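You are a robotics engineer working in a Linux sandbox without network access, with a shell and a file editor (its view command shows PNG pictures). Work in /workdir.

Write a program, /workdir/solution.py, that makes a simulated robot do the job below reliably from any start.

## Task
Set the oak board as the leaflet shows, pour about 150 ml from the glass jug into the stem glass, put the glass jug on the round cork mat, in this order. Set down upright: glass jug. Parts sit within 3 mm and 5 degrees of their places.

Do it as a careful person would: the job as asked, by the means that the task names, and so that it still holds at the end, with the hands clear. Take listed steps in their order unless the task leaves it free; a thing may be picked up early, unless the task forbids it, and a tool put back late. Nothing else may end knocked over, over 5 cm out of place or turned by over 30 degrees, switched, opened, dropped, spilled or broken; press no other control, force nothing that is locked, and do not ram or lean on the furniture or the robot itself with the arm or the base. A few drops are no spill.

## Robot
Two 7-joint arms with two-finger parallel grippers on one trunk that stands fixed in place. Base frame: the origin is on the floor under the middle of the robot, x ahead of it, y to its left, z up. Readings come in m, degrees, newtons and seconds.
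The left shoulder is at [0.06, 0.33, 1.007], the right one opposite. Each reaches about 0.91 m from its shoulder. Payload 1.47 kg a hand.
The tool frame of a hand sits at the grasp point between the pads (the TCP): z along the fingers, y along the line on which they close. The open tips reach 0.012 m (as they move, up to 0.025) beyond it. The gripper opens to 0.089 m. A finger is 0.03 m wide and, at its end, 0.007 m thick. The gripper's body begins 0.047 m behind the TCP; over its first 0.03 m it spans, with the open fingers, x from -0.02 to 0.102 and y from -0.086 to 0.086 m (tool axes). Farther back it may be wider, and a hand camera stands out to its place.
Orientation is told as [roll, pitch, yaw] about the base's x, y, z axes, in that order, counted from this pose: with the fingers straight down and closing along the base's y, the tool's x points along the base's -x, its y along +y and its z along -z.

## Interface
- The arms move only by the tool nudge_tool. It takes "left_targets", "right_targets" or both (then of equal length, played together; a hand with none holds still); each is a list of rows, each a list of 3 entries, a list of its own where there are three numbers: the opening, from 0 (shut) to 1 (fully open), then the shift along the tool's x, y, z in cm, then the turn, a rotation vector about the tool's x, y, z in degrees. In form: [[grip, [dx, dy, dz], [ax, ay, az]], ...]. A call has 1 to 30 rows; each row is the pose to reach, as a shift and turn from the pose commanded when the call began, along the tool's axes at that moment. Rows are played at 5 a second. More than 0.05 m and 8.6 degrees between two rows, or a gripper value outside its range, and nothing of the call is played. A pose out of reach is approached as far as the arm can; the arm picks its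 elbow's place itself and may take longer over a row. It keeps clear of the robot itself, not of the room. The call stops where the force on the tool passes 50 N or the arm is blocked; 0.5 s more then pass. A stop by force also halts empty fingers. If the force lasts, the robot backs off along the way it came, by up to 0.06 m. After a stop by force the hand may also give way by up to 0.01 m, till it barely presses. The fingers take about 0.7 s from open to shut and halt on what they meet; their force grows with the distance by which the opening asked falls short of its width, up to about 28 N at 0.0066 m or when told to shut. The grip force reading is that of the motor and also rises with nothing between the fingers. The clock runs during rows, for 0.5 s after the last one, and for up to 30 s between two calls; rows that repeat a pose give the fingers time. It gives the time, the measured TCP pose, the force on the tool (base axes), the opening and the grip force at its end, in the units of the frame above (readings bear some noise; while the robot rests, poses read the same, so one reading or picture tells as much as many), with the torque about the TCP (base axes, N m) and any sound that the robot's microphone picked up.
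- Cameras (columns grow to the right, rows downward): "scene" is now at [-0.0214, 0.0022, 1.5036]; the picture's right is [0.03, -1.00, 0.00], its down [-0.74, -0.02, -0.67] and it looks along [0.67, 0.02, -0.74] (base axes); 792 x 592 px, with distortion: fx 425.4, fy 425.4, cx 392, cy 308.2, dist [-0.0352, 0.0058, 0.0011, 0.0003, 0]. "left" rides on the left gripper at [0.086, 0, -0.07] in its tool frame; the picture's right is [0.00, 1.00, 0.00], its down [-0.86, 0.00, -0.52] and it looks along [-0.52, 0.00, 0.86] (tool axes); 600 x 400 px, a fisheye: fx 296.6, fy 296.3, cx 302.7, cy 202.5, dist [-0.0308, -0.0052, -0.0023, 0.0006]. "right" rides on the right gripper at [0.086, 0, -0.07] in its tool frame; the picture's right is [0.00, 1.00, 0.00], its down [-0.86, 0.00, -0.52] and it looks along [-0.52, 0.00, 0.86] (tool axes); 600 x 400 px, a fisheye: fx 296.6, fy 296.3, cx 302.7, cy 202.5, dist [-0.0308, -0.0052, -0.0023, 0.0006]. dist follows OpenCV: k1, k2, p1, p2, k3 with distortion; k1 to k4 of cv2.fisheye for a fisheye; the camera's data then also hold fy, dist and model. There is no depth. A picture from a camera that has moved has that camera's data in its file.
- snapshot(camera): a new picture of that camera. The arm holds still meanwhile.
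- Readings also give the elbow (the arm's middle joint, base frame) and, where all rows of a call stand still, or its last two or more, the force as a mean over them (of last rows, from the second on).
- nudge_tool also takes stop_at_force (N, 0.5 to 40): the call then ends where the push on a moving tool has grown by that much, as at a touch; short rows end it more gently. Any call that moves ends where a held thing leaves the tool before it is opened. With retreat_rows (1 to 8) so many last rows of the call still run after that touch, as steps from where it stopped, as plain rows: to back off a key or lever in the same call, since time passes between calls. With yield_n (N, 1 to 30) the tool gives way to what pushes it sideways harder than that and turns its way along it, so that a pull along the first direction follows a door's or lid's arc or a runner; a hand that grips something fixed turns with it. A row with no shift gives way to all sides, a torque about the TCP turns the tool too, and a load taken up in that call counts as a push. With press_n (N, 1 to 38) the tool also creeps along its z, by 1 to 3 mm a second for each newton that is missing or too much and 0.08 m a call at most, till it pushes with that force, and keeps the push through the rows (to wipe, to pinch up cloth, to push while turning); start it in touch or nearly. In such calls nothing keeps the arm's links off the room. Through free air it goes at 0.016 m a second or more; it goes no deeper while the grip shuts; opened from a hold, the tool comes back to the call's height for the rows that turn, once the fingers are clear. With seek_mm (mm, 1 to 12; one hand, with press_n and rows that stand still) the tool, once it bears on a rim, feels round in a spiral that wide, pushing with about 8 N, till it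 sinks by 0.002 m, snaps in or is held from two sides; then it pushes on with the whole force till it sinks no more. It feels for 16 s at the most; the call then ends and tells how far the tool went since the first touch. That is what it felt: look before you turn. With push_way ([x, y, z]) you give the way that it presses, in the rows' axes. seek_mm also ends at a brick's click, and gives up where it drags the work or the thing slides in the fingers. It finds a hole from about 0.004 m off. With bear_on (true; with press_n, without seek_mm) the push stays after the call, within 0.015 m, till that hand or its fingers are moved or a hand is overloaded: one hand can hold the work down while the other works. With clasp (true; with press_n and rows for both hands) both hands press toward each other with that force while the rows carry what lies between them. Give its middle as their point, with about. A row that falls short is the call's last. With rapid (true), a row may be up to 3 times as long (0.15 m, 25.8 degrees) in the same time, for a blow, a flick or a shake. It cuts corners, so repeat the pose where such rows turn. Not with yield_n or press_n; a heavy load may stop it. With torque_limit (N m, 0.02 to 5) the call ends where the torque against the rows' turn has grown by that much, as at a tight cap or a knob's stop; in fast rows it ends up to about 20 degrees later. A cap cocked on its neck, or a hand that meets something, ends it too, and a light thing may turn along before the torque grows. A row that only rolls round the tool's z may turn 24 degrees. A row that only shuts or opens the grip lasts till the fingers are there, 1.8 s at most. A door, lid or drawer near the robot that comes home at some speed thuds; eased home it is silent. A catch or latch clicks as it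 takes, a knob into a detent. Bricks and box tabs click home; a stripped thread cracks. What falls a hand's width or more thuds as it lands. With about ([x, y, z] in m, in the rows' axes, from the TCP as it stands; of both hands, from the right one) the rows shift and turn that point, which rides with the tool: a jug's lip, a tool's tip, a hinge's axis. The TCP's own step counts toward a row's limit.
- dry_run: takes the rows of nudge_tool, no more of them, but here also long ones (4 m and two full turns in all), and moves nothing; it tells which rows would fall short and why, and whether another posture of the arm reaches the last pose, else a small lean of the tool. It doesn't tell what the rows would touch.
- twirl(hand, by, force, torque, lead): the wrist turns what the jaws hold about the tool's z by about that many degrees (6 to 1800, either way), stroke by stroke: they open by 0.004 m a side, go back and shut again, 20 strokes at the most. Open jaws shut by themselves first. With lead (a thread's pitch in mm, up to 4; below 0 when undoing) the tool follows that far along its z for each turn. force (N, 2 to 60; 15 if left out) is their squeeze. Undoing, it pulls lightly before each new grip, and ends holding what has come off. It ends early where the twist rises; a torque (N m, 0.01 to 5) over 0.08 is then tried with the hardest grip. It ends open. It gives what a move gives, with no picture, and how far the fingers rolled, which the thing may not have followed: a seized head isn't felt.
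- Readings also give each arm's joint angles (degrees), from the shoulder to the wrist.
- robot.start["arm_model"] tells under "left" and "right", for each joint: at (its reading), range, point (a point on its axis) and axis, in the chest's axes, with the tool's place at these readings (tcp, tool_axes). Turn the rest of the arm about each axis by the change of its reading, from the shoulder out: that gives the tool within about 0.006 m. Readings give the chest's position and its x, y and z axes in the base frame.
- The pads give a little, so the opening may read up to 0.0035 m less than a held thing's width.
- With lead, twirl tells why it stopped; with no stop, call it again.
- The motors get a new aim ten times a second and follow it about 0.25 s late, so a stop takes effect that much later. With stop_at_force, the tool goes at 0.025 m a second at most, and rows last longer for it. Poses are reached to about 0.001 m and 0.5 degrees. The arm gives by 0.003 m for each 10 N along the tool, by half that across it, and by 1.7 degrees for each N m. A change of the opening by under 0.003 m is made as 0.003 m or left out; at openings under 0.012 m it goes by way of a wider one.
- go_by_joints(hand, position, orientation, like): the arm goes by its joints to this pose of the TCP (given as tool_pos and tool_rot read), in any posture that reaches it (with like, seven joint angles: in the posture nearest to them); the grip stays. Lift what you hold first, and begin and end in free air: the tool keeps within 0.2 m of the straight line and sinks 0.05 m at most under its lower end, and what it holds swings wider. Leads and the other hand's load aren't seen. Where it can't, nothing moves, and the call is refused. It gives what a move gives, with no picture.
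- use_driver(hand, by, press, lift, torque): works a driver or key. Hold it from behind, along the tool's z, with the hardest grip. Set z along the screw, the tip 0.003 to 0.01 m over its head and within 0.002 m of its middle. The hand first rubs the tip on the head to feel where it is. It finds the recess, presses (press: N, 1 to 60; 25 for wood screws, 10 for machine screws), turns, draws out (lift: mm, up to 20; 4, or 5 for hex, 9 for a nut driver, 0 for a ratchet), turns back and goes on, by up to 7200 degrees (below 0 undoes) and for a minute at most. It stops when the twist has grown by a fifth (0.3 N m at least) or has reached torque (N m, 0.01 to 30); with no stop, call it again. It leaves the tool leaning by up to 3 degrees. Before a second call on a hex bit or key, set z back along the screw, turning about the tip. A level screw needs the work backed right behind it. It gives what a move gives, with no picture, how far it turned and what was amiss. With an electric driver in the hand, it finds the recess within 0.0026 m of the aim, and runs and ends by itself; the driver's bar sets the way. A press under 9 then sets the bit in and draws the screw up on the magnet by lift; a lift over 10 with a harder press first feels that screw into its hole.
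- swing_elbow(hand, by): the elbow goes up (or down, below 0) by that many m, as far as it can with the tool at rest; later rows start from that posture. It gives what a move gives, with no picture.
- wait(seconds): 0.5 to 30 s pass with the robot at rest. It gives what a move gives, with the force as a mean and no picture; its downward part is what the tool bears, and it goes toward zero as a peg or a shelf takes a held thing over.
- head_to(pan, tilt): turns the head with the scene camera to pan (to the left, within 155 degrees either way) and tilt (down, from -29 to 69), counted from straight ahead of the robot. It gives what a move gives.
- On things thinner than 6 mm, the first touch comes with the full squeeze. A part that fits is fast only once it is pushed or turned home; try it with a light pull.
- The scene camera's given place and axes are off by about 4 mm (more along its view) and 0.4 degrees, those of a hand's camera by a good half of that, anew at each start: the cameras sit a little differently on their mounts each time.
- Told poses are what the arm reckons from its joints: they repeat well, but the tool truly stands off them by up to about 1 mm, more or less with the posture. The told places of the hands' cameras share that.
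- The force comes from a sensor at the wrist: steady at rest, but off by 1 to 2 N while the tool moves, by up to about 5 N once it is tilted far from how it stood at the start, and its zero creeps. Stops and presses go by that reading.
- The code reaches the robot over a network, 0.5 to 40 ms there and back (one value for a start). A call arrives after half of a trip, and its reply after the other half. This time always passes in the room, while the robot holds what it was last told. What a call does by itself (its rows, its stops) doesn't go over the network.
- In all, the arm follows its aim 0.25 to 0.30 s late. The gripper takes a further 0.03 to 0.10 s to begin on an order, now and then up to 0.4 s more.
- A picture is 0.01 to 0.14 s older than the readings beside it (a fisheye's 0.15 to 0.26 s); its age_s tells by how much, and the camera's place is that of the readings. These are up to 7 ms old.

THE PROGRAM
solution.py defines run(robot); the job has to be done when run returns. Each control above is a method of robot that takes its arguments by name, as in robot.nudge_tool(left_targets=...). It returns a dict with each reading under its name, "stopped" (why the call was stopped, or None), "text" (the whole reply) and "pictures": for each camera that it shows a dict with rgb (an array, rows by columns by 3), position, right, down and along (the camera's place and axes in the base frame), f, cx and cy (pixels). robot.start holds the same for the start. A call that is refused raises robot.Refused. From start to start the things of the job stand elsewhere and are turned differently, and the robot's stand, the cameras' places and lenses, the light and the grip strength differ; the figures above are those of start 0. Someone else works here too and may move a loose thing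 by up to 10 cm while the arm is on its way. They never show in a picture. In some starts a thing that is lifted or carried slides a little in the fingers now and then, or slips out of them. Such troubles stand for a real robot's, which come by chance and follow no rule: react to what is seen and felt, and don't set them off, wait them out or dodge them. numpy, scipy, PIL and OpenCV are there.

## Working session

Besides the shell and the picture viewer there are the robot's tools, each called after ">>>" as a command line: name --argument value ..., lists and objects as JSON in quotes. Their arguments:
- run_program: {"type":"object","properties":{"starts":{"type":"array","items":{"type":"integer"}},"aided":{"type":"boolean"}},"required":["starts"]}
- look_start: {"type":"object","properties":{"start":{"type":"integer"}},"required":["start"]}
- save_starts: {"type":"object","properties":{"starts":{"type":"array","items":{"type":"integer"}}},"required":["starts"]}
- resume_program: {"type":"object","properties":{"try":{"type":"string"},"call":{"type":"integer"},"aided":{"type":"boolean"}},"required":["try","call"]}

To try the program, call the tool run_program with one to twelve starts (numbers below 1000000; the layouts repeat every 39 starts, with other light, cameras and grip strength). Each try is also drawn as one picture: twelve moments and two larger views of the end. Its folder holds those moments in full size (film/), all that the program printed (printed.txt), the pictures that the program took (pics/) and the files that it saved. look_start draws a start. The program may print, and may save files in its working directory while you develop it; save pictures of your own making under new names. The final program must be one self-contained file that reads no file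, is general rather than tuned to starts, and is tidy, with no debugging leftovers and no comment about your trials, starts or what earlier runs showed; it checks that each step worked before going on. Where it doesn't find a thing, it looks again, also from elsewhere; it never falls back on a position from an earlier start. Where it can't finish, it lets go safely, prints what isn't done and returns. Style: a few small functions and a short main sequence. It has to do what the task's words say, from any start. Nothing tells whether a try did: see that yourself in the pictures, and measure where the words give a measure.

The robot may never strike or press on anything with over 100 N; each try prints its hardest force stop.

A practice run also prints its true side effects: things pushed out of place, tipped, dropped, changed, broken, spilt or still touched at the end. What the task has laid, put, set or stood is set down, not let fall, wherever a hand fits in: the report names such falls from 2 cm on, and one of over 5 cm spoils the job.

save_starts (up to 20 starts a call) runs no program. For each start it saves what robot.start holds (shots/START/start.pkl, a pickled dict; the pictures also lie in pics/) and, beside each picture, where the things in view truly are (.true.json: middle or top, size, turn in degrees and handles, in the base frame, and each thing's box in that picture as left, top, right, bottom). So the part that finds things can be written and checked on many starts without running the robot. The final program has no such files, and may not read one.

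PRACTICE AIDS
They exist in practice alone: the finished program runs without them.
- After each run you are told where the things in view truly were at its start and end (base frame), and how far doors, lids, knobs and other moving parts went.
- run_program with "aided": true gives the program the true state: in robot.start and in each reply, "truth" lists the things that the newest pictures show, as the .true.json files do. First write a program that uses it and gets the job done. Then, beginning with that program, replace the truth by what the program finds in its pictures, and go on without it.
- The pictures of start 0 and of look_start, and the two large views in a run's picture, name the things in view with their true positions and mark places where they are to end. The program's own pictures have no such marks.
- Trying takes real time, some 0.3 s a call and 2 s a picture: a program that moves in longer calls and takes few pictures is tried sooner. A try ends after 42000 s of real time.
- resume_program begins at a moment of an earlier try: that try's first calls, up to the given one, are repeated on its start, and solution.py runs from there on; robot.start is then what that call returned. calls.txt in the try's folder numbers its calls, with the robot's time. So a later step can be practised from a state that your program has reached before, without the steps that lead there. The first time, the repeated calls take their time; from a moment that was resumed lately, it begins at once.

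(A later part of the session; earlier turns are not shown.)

View /workdir/v/a.png

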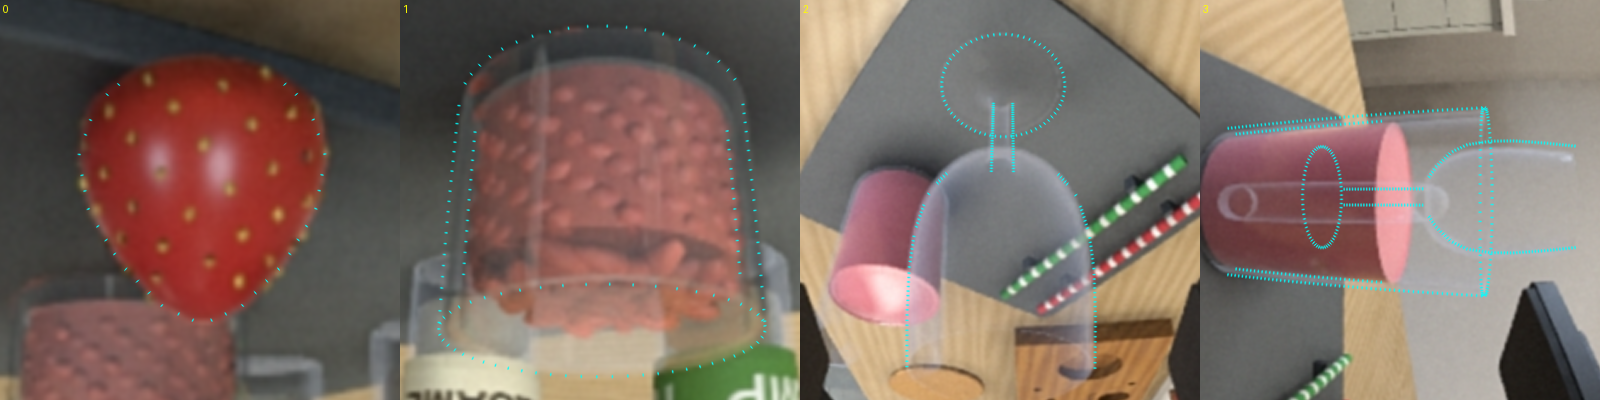

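View /workdir/v/b.png

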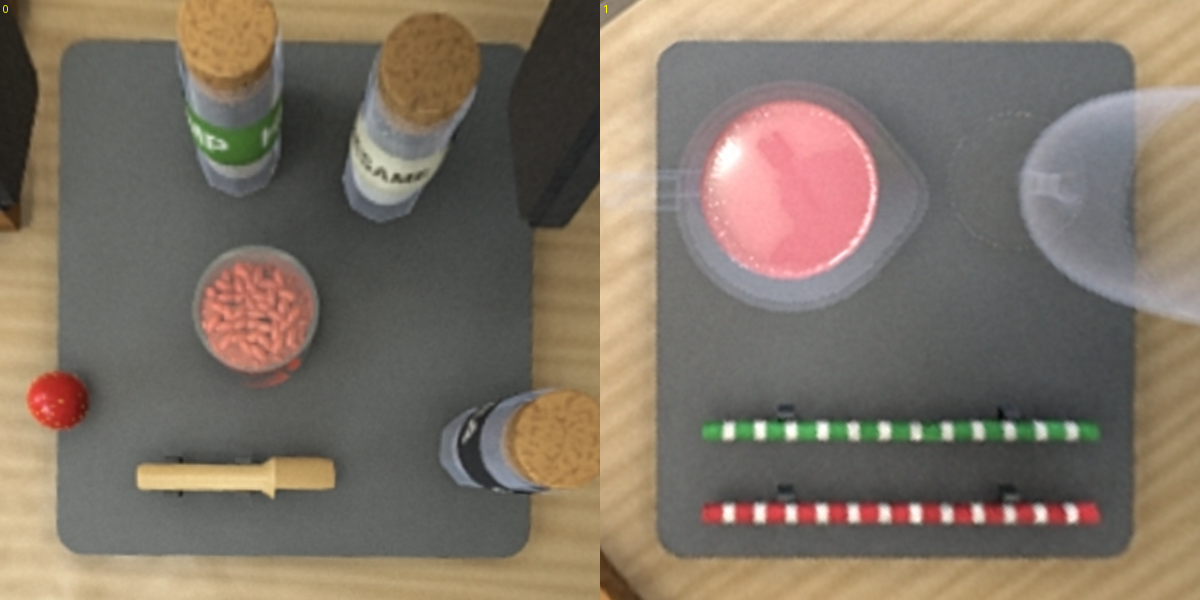

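```bash
cd /workdir && ls && cat src/10_geometry.py src/20_vision.py src/30_arm.py
```

```text
base0.py
cal1.py
cal2.py
cal3.py
cal4.py
cam.py
dev1.py
kin.py
lib.py
meas.py
meas2.py
mont.py
ortho.py
pics
runs
shots
solution.py
src
start0
v
"""Set the smoothie board as its leaflet shows, pour 150 ml, put the jug on the cork mat.

Lengths are in metres. A pose is a 4 x 4 matrix in the base frame; most helpers take stacks of them.
"""
from collections import namedtuple

import cv2
import numpy as np
from numpy.linalg import inv, norm
from scipy.optimize import least_squares
from scipy.spatial import cKDTree
from scipy.spatial.transform import Rotation


class Trouble(Exception):
    """A step did not work; the message tells what was seen or felt."""


# ---------------------------------------------------------------- geometry

def pose(rotvec=(0, 0, 0), place=(0, 0, 0)):
    rotvec, place = np.broadcast_arrays(np.asarray(rotvec, float), np.asarray(place, float))
    out = np.zeros(place.shape[:-1] + (4, 4))
    out[..., :3, :3] = Rotation.from_rotvec(rotvec.reshape(-1, 3).copy()).as_matrix().reshape(place.shape + (3,))
    out[..., :3, 3], out[..., 3, 3] = place, 1
    return out


def shift(x=0.0, y=0.0, z=0.0):
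    return pose(place=np.stack(np.broadcast_arrays(x, y, z), -1))


def turn(axis, degrees):
    return pose(np.radians(degrees)[..., None] * np.eye(3)["xyz".index(axis)])


def rotvec_of(poses):
    return Rotation.from_matrix(poses[..., :3, :3].reshape(-1, 3, 3)).as_rotvec().reshape(poses.shape[:-2] + (3,))


def carry(poses, points):
    """Points given in the frames of poses, told in the outer frame."""
    return points @ np.swapaxes(poses[..., :3, :3], -1, -2) + poses[..., None, :3, 3]


def unit(v):
    return v / (norm(v, axis=-1, keepdims=True) + 1e-12)


def grid(*ranges):
    return [g.ravel() for g in np.meshgrid(*ranges, indexing="ij")]


def apart(a, b):
    """Distance and angle (degrees) between poses."""
    return norm(a[..., :3, 3] - b[..., :3, 3], axis=-1), np.degrees(norm(rotvec_of(inv(a) @ b), axis=-1))


def steps(corners, length=0.02, angle=6.0):
    """Poses along straight legs through the corners, without the first corner."""
    out = []
    for a, b in zip(corners, corners[1:]):
        far, wide = apart(a, b)
        count = int(max(np.max(far) / length, np.max(wide) / angle)) + 1
        twist, way = rotvec_of(inv(a) @ b), b[..., :3, 3] - a[..., :3, 3]
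        out += [pose(place=way * t) @ a @ pose(twist * t) for t in np.arange(1, count + 1) / count]
    return np.array(out)


def hand_turn(heading, pitch, flip=0):
    """Fingers toward the heading and pitched down; the camera is on top, or below with flip 180."""
    return turn("z", heading) @ turn("y", np.add(pitch, 90)) @ turn("z", np.add(flip, 180))


Solid = namedtuple("Solid", "pose half")


def distance(solid, points):
    """Signed distance to a box (three half sizes) or a cylinder (radius, half height)."""
    local = (points - solid.pose[:3, 3]) @ solid.pose[:3, :3]
    if len(solid.half) == 2:
        local = np.stack([np.hypot(local[..., 0], local[..., 1]), local[..., 2]], -1)
    out = np.abs(local) - solid.half
    return norm(np.maximum(out, 0), axis=-1) + np.minimum(out.max(-1), 0)


def clearance(solids, balls, enough=0.05):
    """Least gap between the solids and each set of balls (x, y, z, radius), counted up to enough."""
    flat = balls.reshape(-1, 4)
    gap = np.full(len(flat), enough)
    for solid in solids:
        offset = flat[:, :3] - solid.pose[:3, 3]
        near = np.einsum("ij,ij->i", offset, offset) < (norm(solid.half) + flat[:, 3] + enough) ** 2
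        gap[near] = np.minimum(gap[near], distance(solid, flat[near, :3]) - flat[near, 3])
    return gap.reshape(balls.shape[:-1]).min(-1)


def carry_balls(poses, balls):
    centres = carry(poses, balls[:, :3])
    return np.concatenate([centres, np.broadcast_to(balls[:, 3:], centres.shape[:-1] + (1,))], -1)


# ---------------------------------------------------------------- seeing

class View:
    """A picture with its camera. The fix corrects the told pose of the camera."""

    def __init__(self, picture, fix=np.eye(4)):
        axes = np.column_stack([picture["right"], picture["down"], picture["along"]])
        self.pose = pose(Rotation.from_matrix(axes).as_rotvec(), picture["position"]) @ fix
        self.focal, self.centre = np.array([picture["f"], picture["fy"]]), np.array([picture["cx"], picture["cy"]])
        self.bend, self.fisheye = picture["dist"], picture["model"] == "fisheye"
        self.rgb = cv2.GaussianBlur(picture["rgb"].astype(np.float32), (0, 0), 0.6)
        self.free = cv2.erode(np.float32(cv2.blur(self.rgb, (5, 5)).max(-1) > 6), np.ones((9, 9)))

    def pixels(self, local):
        """Pixels of points given in the camera's frame."""
        x, y, z = np.moveaxis(local, -1, 0)
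        k = self.bend
        if self.fisheye:
            radius = np.hypot(x, y) + 1e-12
            angle = np.minimum(np.arctan2(radius, z), 1.5)
            scale = angle * np.polyval([k[3], k[2], k[1], k[0], 1], angle ** 2) / radius
            return np.stack([x * scale, y * scale], -1) * self.focal + self.centre
        x, y = x / np.maximum(z, 0.02), y / np.maximum(z, 0.02)
        square = x * x + y * y
        scale = np.polyval([k[4], k[1], k[0], 1], square) + 2 * k[2] * y + 2 * k[3] * x
        return np.stack([x * scale + k[3] * square, y * scale + k[2] * square], -1) * self.focal + self.centre

    def project(self, points):
        return self.pixels((points - self.pose[:3, 3]) @ self.pose[:3, :3])


def sample(image, pixels):
    flat = pixels.reshape(-1, 2).astype(np.float32)
    padded = np.resize(flat, (len(flat) // 1024 + 1, 1024, 2))
    values = cv2.remap(image, padded, None, cv2.INTER_LINEAR).reshape((-1,) + image.shape[2:])
    return values[:len(flat)].reshape(pixels.shape[:-1] + image.shape[2:])


def edge_strength(view, pixels, normals, contrasts, offsets):
    """How strong an edge of the expected contrast (zero: any) is at offsets along each normal."""
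    along = normals[..., ::-1] * (1, -1)
    spots = pixels[..., None, :] + offsets[:, None] * normals[..., None, :]
    inner, outer = (sum(sample(view.rgb, spots + (side * normals + t * along)[..., None, :]) for t in (-1.2, 0, 1.2))
                    for side in (-0.8, 0.8))
    step = 2 * (inner - outer) / (inner + outer + 120)
    signed = np.maximum(0, np.sum(step * contrasts[..., None, :], -1))
    sharp = np.where(contrasts.any(-1)[..., None], signed, norm(step, axis=-1))
    return sharp * (inner + outer + 120).mean(-1) / (inner + outer + 120).mean((-1, -2))[..., None]


def trace(view, shape, placed):
    """A shape's outline, placed in the camera's frame: points, pixels, outward normals and contrasts."""
    points, tangents, contrasts = shape.outline(inv(placed)[:3, 3])
    pixels = view.pixels(carry(placed, points))
    normals = unit(view.pixels(carry(placed, points + 1e-4 * tangents)) - pixels)[:, ::-1] * (-1, 1)
    seen = sample(view.free, pixels) > 0.99
    return points[seen], pixels[seen], normals[seen], contrasts[seen]


def align(sights, place, spread, spans=(5, 3, 2, 1.2, 1.2)):
    """Fit parameters so that shapes lie on the edges in their views.

    sights are pairs of a view and a shape, place(x, view, shape) gives a shape's pose in the camera's
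    frame, spread tells how far each parameter may be off. Gives x and the share of outline that was found.
    """
    spread = np.asarray(spread, float)
    x, share = np.zeros(len(spread)), 0.0
    for span in spans:
        offsets = np.arange(-2 * span, 2 * span + 0.01, 0.1 if span < 2 else 0.5)
        rows, misses, weights = [], [], []
        for view, shape in sights:
            points, pixels, normals, contrasts = trace(view, shape, place(x * spread, view, shape))
            strength = edge_strength(view, pixels, normals, contrasts, offsets)
            peak = (strength >= np.roll(strength, 1, 1)) & (strength > np.roll(strength, -1, 1))
            peak[:, [0, -1]] = False
            worth = peak * strength ** 2 / (strength ** 2 + shape.faint ** 2)
            best = np.argmax(worth * strength ** 0.5 * np.exp(-0.5 * (offsets / span) ** 2), 1)
            moved = np.array([place((x + 0.01 * e) * spread, view, shape) for e in np.eye(len(x))])
            rows.append(100 * np.sum((view.pixels(carry(moved, points)) - pixels) * normals, -1).T)
            misses.append(offsets[best])
            weights.append(worth[np.arange(len(best)), best])
        rows, misses, weights = map(np.concatenate, (rows, misses, weights))
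        step = np.zeros(len(x))
        for slack in (span, span / 2, span / 3, span / 3):
            trust = weights / (1 + ((misses - rows @ step) / slack) ** 2) ** 2
            step = np.linalg.solve(rows.T * trust @ rows + np.eye(len(x)), rows.T * trust @ misses - x)
        x = x + step
        share = np.sum(weights * (np.abs(misses - rows @ step) < 0.9)) / (len(weights) + 5)
    return x * spread, share


def nudge_of(x):
    """The small motion with shift x[:3] and turn x[3:] (degrees)."""
    return pose(np.radians(x[3:6]), x[:3])


ANY, DARKER = (0, 0, 0), (-0.58, -0.58, -0.58)


def circle(radius, z=0.0, count=48, centre=(0, 0)):
    """Points and tangents of a level circle, counter-clockwise as seen from above."""
    a = (np.arange(count) + 0.5) * 2 * np.pi / count
    return (np.column_stack([centre[0] + radius * np.cos(a), centre[1] + radius * np.sin(a), np.full(count, z)]),
            np.column_stack([-np.sin(a), np.cos(a), 0 * a]))


def line(a, b, count=8):
    t = (np.arange(count)[:, None] + 0.5) / count
    return a + t * np.subtract(b, a), np.tile(unit(np.subtract(b, a)), (count, 1))


class Drawing:
    """A shape whose outline is the same from everywhere: strokes of (points, tangents, contrast)."""

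    def __init__(self, strokes, faint=0.08):
        self.faint = faint
        self.parts = [np.concatenate([np.broadcast_to(s[i], s[0].shape) for s in strokes]) for i in range(3)]

    def outline(self, eye):
        return self.parts


class Lathe:
    """A shape turned about z. Bands are (profile of (z, radius) in mm, contrast); rings are
    (z, radius, facing), where facing is 1 or -1 for an end, 0 for a line on the side, 2 if seen through glass."""

    def __init__(self, bands, rings=(), faint=0.08):
        self.faint, sides, loops = faint, [], []
        for profile, contrast in bands:
            z, radius = np.transpose(profile) / 1000
            run = np.r_[0, np.cumsum(np.hypot(np.diff(z), np.diff(radius)))]
            at = np.arange(0.001, run[-1], 0.002) + [[0], [-0.001], [0.001]]
            z, radius = np.interp(at, run, z), np.interp(at, run, radius)
            slope = (radius[2] - radius[1]) / (z[2] - z[1])
            sides.append(np.column_stack([z[0], radius[0], slope, np.tile(contrast, (len(slope), 1))]))
        for z, radius, facing in rings:
            points, tangents = circle(radius / 1000, z / 1000, int(2 * radius))
            loops.append(np.column_stack([points, tangents, np.full(len(points), facing)]))
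        self.sides, self.loops = np.vstack(sides), np.vstack(loops or [np.zeros((0, 7))])

    def outline(self, eye):
        z, radius, slope = self.sides[:, :3].T
        cosine = (radius + slope * (eye[2] - z)) / (np.hypot(*eye[:2]) + 1e-9)
        shown = np.abs(cosine) < 1
        strokes = []
        for side in (1, -1):
            a = np.arctan2(eye[1], eye[0]) + side * np.arccos(cosine[shown])
            points = np.column_stack([radius[shown] * np.cos(a), radius[shown] * np.sin(a), z[shown]])
            outward = np.column_stack([np.cos(a), np.sin(a), -slope[shown]])
            strokes.append((points, unit(np.cross(eye - points, outward)), self.sides[shown, 3:]))
        points, tangents, facing = self.loops[:, :3], self.loops[:, 3:6], self.loops[:, 6]
        sight = unit(eye - points)
        shown = (np.sum(sight[:, :2] * unit(points[:, :2]), 1) > 0.15) | (facing * sight[:, 2] > 0.15) | (facing == 2)
        strokes.append((points[shown], tangents[shown], 0 * points[shown]))
        return [np.concatenate(part) for part in zip(*strokes)]


# ---------------------------------------------------------------- the arms

FULL_OPENING = 0.089
PAD_WIDTH = 0.03
LENS = shift(0.086, 0, -0.07) @ turn("y", -31.13) @ turn("z", 90)
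EASY_JOINTS = np.radians([[-70, 110], [-60, 95], [-50, 50], [25, 160], [-130, 130], [-80, 165], [0, 0]])
TRUNK = [Solid(shift(-0.1, 0, 1.1), (0.09, 0.5)), Solid(shift(-0.04, 0, 1.5), (0.1, 0.08)),
         Solid(shift(0.06, 0.33, 0.9), (0.085, 0.18)), Solid(shift(0.06, -0.33, 0.9), (0.085, 0.18))]


def tip_reach(opening):
    """How far the fingertips stand beyond the TCP; they swing on links 55 mm long."""
    return np.sqrt(0.055 ** 2 - (opening / 2 - 0.009) ** 2) - 0.03


def hand_balls(opening):
    """Balls that fill the fingers, their links, the body, the camera and the flange, in the tool frame."""
    y, z = opening / 2, tip_reach(opening)
    half = [(x, y + r, z - back, r) for back, r in ((0.003, 0.0035), (0.014, 0.0055), (0.025, 0.006), (0.036, 0.006))
            for x in (r - 0.016, 0, 0.016 - r)]
    half += [(0, y + 0.016, z - 0.052, 0.017), (0, 0.8 * y + 0.037, z - 0.072, 0.017), (0, y / 2 + 0.045, -0.08, 0.016),
             (0, 0.03, -0.07, 0.023), (0, 0.025, -0.1, 0.032)]
    middle = [(0, 0, -0.07, 0.023), (0.09, 0, -0.086, 0.026), (0.055, 0, -0.105, 0.016), (-0.04, 0, -0.098, 0.028),
              (0, 0, -0.14, 0.05), (0, 0, -0.2, 0.05), (0, 0, -0.25, 0.055)]
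    return np.vstack([half, np.multiply(half, (1, -1, 1, 1)), middle])


class Chain:
    """Kinematics of one arm, for stacks of joint angles (radians)."""

    def __init__(self, start, side):
        model = start["arm_model"][side]
        self.chest = pose(Rotation.from_matrix(np.transpose(start["chest axes"])).as_rotvec(), start["chest position"])
        self.zero, self.limits = np.radians(model["at"]), np.radians(model["range"])
        self.points, self.axes = np.array(model["point"]), unit(np.array(model["axis"]))
        self.tool = pose(Rotation.from_matrix(np.transpose(model["tool_axes"])).as_rotvec(), model["tcp"])
        self.samples = np.random.default_rng(0).uniform(*EASY_JOINTS.T, (40000, 7))
        self.index = cKDTree(self.key(self.forward(self.samples)[0]))

    @staticmethod
    def key(tools):
        return np.concatenate([tools[..., :3, 3] - 0.25 * tools[..., :3, 2], 0.2 * tools[..., :3, 2]], -1)

    def forward(self, q):
        """The tool's pose, and each joint's point and axis."""
        rot, origin = np.broadcast_to(self.chest[:3, :3], q.shape[:-1] + (3, 3)), self.chest[:3, 3]
        points, axes = [], []
        for j, (point, axis) in enumerate(zip(self.points, self.axes)):
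            points.append(rot @ point + origin)
            axes.append(rot @ axis)
            angle, cross = (q[..., j] - self.zero[j])[..., None, None], np.cross(np.eye(3), axis)
            rot = rot @ (np.eye(3) + np.sin(angle) * cross + (1 - np.cos(angle)) * (cross @ cross))
            origin = points[-1] - rot @ point
        frame = pose(place=origin)
        frame[..., :3, :3] = rot
        return frame @ self.tool, np.stack(points, -2), np.stack(axes, -2)

    def solve(self, q, goals, rounds=2):
        """The least change of q that reaches the goals, as the controller picks it, and whether it does."""
        for left in range(rounds, -1, -1):
            tools, points, axes = self.forward(q)
            miss = np.concatenate([goals[..., :3, 3] - tools[..., :3, 3], 0.3 * rotvec_of(goals @ inv(tools))], -1)
            if not left:
                return q, norm(miss, axis=-1) < 0.001
            rows = np.concatenate([np.cross(axes, tools[..., None, :3, 3] - points), 0.3 * axes], -1)
            step = (rows @ np.linalg.solve(np.swapaxes(rows, -1, -2) @ rows + 2e-5 * np.eye(6), miss[..., None]))[..., 0]
            q = q + step / np.maximum(1, np.abs(step).max(-1, keepdims=True) / 0.5)

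    def postures(self, goals, count=10):
        """Several postures for each goal, and which of them reach it."""
        q = self.samples[self.index.query(self.key(goals), count)[1]]
        tools, _, axes = self.forward(q)
        goals = goals[..., None, :, :]
        q[..., 6] = np.sum(rotvec_of(goals @ inv(tools)) * axes[..., 6, :], -1)
        q, reached = self.solve(q, goals, 7)
        return (q + np.pi) % (2 * np.pi) - np.pi, reached

    def follow(self, q, path):
        """The postures along a path of tool poses, and whether all of it is reached without a lurch."""
        trail, good = [q], True
        for goal in path:
            q, reached = self.solve(q, goal)
            good = good & reached & (np.abs(q - trail[-1]).max(-1) < 0.35)
            trail.append(q)
        return np.array(trail), good

    def strain(self, q):
        """How awkward a posture is: near a joint's end, stretched, or with the elbow swung far over."""
        room = np.degrees(np.minimum(q - self.limits[:, 0], self.limits[:, 1] - q).min(-1))
        room = np.minimum(room, np.degrees(q[..., 3]) - 24)
        return np.where(room < 4, np.inf, (np.maximum(0, 25 - room) / 18) ** 2 + 0.2 * q[..., 2] ** 2 + 0.05 * q[..., 4] ** 2)

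    def balls(self, q):
        """Balls that fill the upper arm (the first two), the forearm and the wrist."""
        _, points, axes = self.forward(q)
        shoulder, elbow, wrist = points[..., 1, :], points[..., 3, :], points[..., 5, :]
        bend = wrist + axes[..., 4, :] * 0.7 * np.sum((elbow - wrist) * axes[..., 4, :], -1, keepdims=True)
        centres = [(shoulder + points[..., 2, :]) / 2, elbow, bend, (2 * bend + wrist) / 3, (bend + 2 * wrist) / 3, wrist]
        radii = np.broadcast_to([[0.09], [0.095], [0.07], [0.06], [0.075], [0.075]], q.shape[:-1] + (6, 1))
        return np.concatenate([np.stack(centres, -2), radii], -1)
```

```bash
cd /workdir && cat lib.py mont.py cam.py dev1.py; ls shots/0 shots/0/pics; cat shots/0/pics/*scene*.true.json | head -c 5000
```

```text
import glob,pickle,sys,os,time
for _f in sorted(glob.glob('/workdir/src/*.py')): exec(compile(open(_f).read(),_f,'exec'))
from mont import mont
np.set_printoptions(precision=3,suppress=True,linewidth=200)
def overlay(view,items,scale=2,crop=None,gamma=1):
    im=cv2.resize(np.clip(view.rgb,0,255),None,fx=scale,fy=scale,interpolation=cv2.INTER_CUBIC)
    im=(255*(np.clip(im,0,255)/255.)**gamma).astype(np.uint8);allp=[]
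    for shape,T in items:
        pts,px,n,c=trace(view,shape,inv(view.pose)@T)
        for p,m in zip((px+0.5)*scale-0.5,n):
            cv2.line(im,tuple((p*16).astype(int)),tuple(((p+m*2.5)*16).astype(int)),(0,255,255),1,cv2.LINE_AA,4)
        allp.append(px)
    if crop:
        c=np.concatenate(allp);c=((c.min(0)+c.max(0))/2*scale).astype(int) if len(c) else np.array([300,200])*scale
        im=np.pad(im,((crop,crop),(crop,crop),(0,0)));im=im[c[1]:c[1]+2*crop,c[0]:c[0]+2*crop]
    return im
import sys
from PIL import Image, ImageDraw
def mont(files, out, cols=2, crop=None, scale=1, labels=None):
    ims=[Image.open(f).convert('RGB') if isinstance(f,str) else Image.fromarray(f) for f in files]
    if crop: ims=[i.crop(crop) for i in ims]
    if scale!=1: ims=[i.resize((int(i.width*scale),int(i.height*scale)),Image.LANCZOS) for i in ims]
    w=max(i.width for i in ims);h=max(i.height for i in ims)
    rows=(len(ims)+cols-1)//cols
    M=Image.new('RGB',(w*cols,h*rows))
    for k,i in enumerate(ims):
        M.paste(i,((k%cols)*w,(k//cols)*h))
        t=labels[k] if labels else (files[k] if isinstance(files[k],str) else str(k))
        ImageDraw.Draw(M).text(((k%cols)*w+3,(k//cols)*h+3),str(t),fill=(255,255,0))
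    M.save(out)
import numpy as np, cv2
def rays(pic, uv):
    uv=np.asarray(uv,float).reshape(-1,1,2)
    K=np.array([[pic['f'],0,pic['cx']],[0,pic['fy'],pic['cy']],[0,0,1]])
    d=np.array(pic['dist'],float)
    n=cv2.fisheye.undistortPoints(uv,K,d) if pic['model']=='fisheye' else cv2.undistortPoints(uv,K,d)
    n=n.reshape(-1,2)
    v=n[:,:1]*np.array(pic['right'])+n[:,1:]*np.array(pic['down'])+np.array(pic['along'])
    return v/np.linalg.norm(v,axis=1,keepdims=True)
def onz(pic,uv,z):
    v=rays(pic,uv);o=np.array(pic['position'])
    return o+v*((z-o[2])/v[:,2:])
def project(pic,P):
    P=np.asarray(P,float); d=P-np.array(pic['position'])
    x,y,z=d@np.array(pic['right']),d@np.array(pic['down']),d@np.array(pic['along'])
    k=pic['dist']
    if pic['model']=='fisheye':
        r=np.hypot(x,y)+1e-12;t=np.arctan2(r,z);t2=t*t
        s=t*(1+t2*(k[0]+t2*(k[1]+t2*(k[2]+t2*k[3]))))/r
        a,b=x*s,y*s
    else:
        x,y=x/z,y/z;r2=x*x+y*y;s=1+r2*(k[0]+r2*(k[1]+r2*k[4]))
        a=x*s+2*k[2]*x*y+k[3]*(r2+2*x*x);b=y*s+k[2]*(r2+2*y*y)+2*k[3]*x*y
    return np.stack([pic['cx']+pic['f']*a,pic['cy']+pic['fy']*b],-1)
def load(path):
    import json
    p=json.load(open(path[:-4]+'.json'));p['rgb']=cv2.imread(path)[:,:,::-1].copy()
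    for k in ('position','right','down','along','dist'): p[k]=np.array(p[k],float)
    return p
import pickle
class DArm:
    def __init__(s,robot,side):
        s.robot,s.side,s.chain=robot,side,Chain(robot.start,side); s.read(robot.start); s.aim=s.tool; s.grip=1
    def read(s,r):
        s.r=r
        s.tool=pose((Rotation.from_euler('xyz',r[s.side+'_tool_rot'],degrees=True)).as_rotvec(),r[s.side+'_tool_pos'])@turn('y',180)
        s.q=np.radians(r[s.side+'_joint angles']);s.f=np.array(r[s.side+'_force']);s.w=r[s.side+'_width']
    def gap(s,q):
        t=s.chain.forward(q)[0];b=np.concatenate([s.chain.balls(q),carry_balls(t,hand_balls(0.089))],-2)
        o=s.other;ob=np.concatenate([o.chain.balls(o.q),carry_balls(o.tool,hand_balls(0.089))],-2)
        return np.minimum(clearance(SOL+[Solid(pose(place=x[:3]),(x[3],x[3])) for x in ob if x[3]>0.01],b),clearance(TRUNK,b[...,2:,:]))
    def go(s,goals,margin=0.01):
        goals=goals.reshape(-1,4,4)
        q,ok=s.chain.postures(goals,16);q=q[ok];q=q[np.isfinite(s.chain.strain(q))]
        if len(q): q=q[s.gap(q)>margin]
        if not len(q): print('no posture');return False
        q=q[np.argmin(s.chain.strain(q)+0.3*np.abs(q-s.q).max(-1))]
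        def free(a,b):
            Q=a+(b-a)*np.linspace(0,1,25)[:,None]
            return s.gap(Q).min()>margin*0.8
        route=[q]
        if not free(s.q,q):
            rng=np.random.default_rng(0)
            for k in range(300):
                v=(s.q+q)/2+rng.normal(0,0.15+k*0.003,7)
                if np.isfinite(s.chain.strain(v)) and free(s.q,v) and free(v,q): route=[v,q];break
            else: print('no route');return False
        for v in route:
            T=s.chain.forward(v)[0];t0=s.r['time'];dq=np.degrees(np.abs(v-s.q).max())
            try: r=s.robot.go_by_joints(hand=s.side,position=T[:3,3].tolist(),orientation=Rotation.from_matrix((T@turn('y',180))[:3,:3]).as_euler('xyz',degrees=True).tolist(),like=np.degrees(v).tolist())
            except s.robot.Refused as e: print('refused',e);return False
            s.read(r);s.aim=T
            if r['stopped']: print(s.side,'jump',r['time'],'dq %.0f'%dq,'qerr',np.round(np.degrees(s.q-v),1),'err',np.round(apart(s.tool,T),4),r['stopped'])
        return True
    def slide(s,corners,grip=None,hold=0,length=0.02,angle=6,**kw):
        P=steps([s.aim]+list(corners),length,angle);P=np.concatenate([P]+[P[-1:]]*hold)
        if grip is not None: s.grip=grip
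        for i in range(0,len(P),30):
            rel=inv(s.aim)@P[i:i+30]
            r=s.robot.nudge_tool(**{s.side+'_targets':[[s.grip,(100*x[:3,3]).tolist(),np.degrees(rotvec_of(x)).tolist()] for x in rel]},**kw)
            s.read(r);s.aim=P[i:i+30][-1]
            if r['stopped']: s.aim=s.tool;break
        return r
    def snap(s,tag=''):
        t0=s.tool;s.read(s.robot.wait(seconds=0.5));t1=s.tool
        if VERB: s.read(s.robot.wait(seconds=0.5));print('settle',np.round(apart(t0,t1),4),np.round(apart(t1,s.tool),4),'off',np.round(apart(s.aim,s.tool),4))
        r=s.robot.snapshot(camera=s.side);p=r['pictures'][s.side]
        SHOTS.append(dict(tag=tag,side=s.side,pic=p,tool=s.tool,w=s.w,other=s.other.tool,ow=s.other.w,truth=r.get('truth')))
        pickle.dump(SHOTS,open('shots.pkl','wb'))
    def view(s,target,dist,headings,elev,tag='',rolls=(0,90,180,270)):
        h,e,r=grid(np.atleast_1d(headings),np.atleast_1d(elev),rolls)
        if s.go(pose(place=target)@hand_turn(h,e,r)@turn('z',90)@shift(z=-dist)@inv(LENS)): s.snap(tag)
        else: print('failed view',tag,dist,headings,elev)
VERB=True;SHOTS=[];SOL=[]
def setup(robot):
    L,R=DArm(robot,'left'),DArm(robot,'right');L.other,R.other=R,L
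    T={x['name']:x for x in robot.start['truth']}
    SOL.append(Solid(shift(0.5,0,0.648),(1,1,0.1)))
    for n,x in T.items():
        if 'centre' not in x or 'straw' in n or 'scoop' in n: continue
        SOL.append(Solid(shift(*x['centre'])@turn('z',x['yaw']),np.array(x['size'])/2))
    b=T['oak board']['centre']
    SOL.append(Solid(shift(b[0]+0.21,b[1],0.88)@turn('y',20),(0.03,0.28,0.16)))
    return L,R,(lambda n:np.array([x for k,x in T.items() if n in k][0]['centre']))
shots/0:
pics
start.pkl

shots/0/pics:
000_left.json
000_left.png
000_left.true.json
000_right.json
000_right.png
000_right.true.json
000_scene.json
000_scene.png
000_scene.true.json
{"time_s": 0.0, "things": [{"name": "oak board", "centre": [0.729, 0.115, 0.752], "size": [0.32, 0.16, 0.024], "yaw": -98.0, "tilt": 0, "foot_top_z": [0.74, 0.764], "box": [279, 253, 418, 319]}, {"name": "stem glass", "centre": [0.669, 0.39, 0.833], "size": [0.069, 0.069, 0.17], "yaw": 175.0, "tilt": 0, "foot_top_z": [0.748, 0.918], "box": [202, 238, 250, 311]}, {"name": "jar of sesame seeds", "centre": [0.567, -0.343, 0.79], "size": [0.04, 0.04, 0.085], "yaw": -106.0, "tilt": 0, "foot_top_z": [0.748, 0.833], "box": [538, 311, 566, 348]}, {"name": "jar of hemp seeds", "centre": [0.63, -0.267, 0.79], "size": [0.04, 0.04, 0.085], "yaw": -75.0, "tilt": 0, "foot_top_z": [0.748, 0.833], "box": [500, 289, 525, 325]}, {"name": "jar of chia seeds", "centre": [0.745, -0.366, 0.79], "size": [0.04, 0.04, 0.085], "yaw": 89.0, "tilt": 0, "foot_top_z": [0.748, 0.833], "box": [533, 256, 557, 290]}, {"name": "covered dish of goji berries", "centre": [0.484, -0.123, 0.762], "size": [0.054, 0.054, 0.044], "yaw": 6.0, "tilt": 0, "foot_top_z": [0.74, 0.784], "box": [440, 350, 467, 382]}, {"name": "garnish strawberry", "centre": [0.654, -0.357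, 0.761], "size": [0.029, 0.028, 0.027], "yaw": 39.0, "tilt": 0, "foot_top_z": [0.748, 0.775], "box": [539, 304, 552, 316]}, {"name": "wooden seed scoop", "centre": [0.582, -0.218, 0.762], "size": [0.02, 0.02, 0.092], "yaw": 82.0, "tilt": 95, "foot_top_z": [0.748, 0.775], "box": [471, 325, 513, 338]}, {"name": "red paper straw", "centre": [0.743, 0.545, 0.759], "size": [0.008, 0.008, 0.19], "yaw": -95.0, "tilt": 90, "foot_top_z": [0.754, 0.764], "box": [166, 250, 202, 304]}, {"name": "green paper straw", "centre": [0.739, 0.505, 0.759], "size": [0.008, 0.008, 0.19], "yaw": -95.0, "tilt": 90, "foot_top_z": [0.754, 0.764], "box": [182, 251, 216, 305]}, {"name": "glass jug", "centre": [0.803, 0.378, 0.808], "size": [0.076, 0.113, 0.12], "yaw": -95.0, "tilt": 0, "foot_top_z": [0.748, 0.868], "box": [225, 221, 266, 278]}, {"name": "round cork mat", "top": [0.533, 0.054, 0.748], "size": [0.11, 0.11], "yaw": -101.0}]}
```

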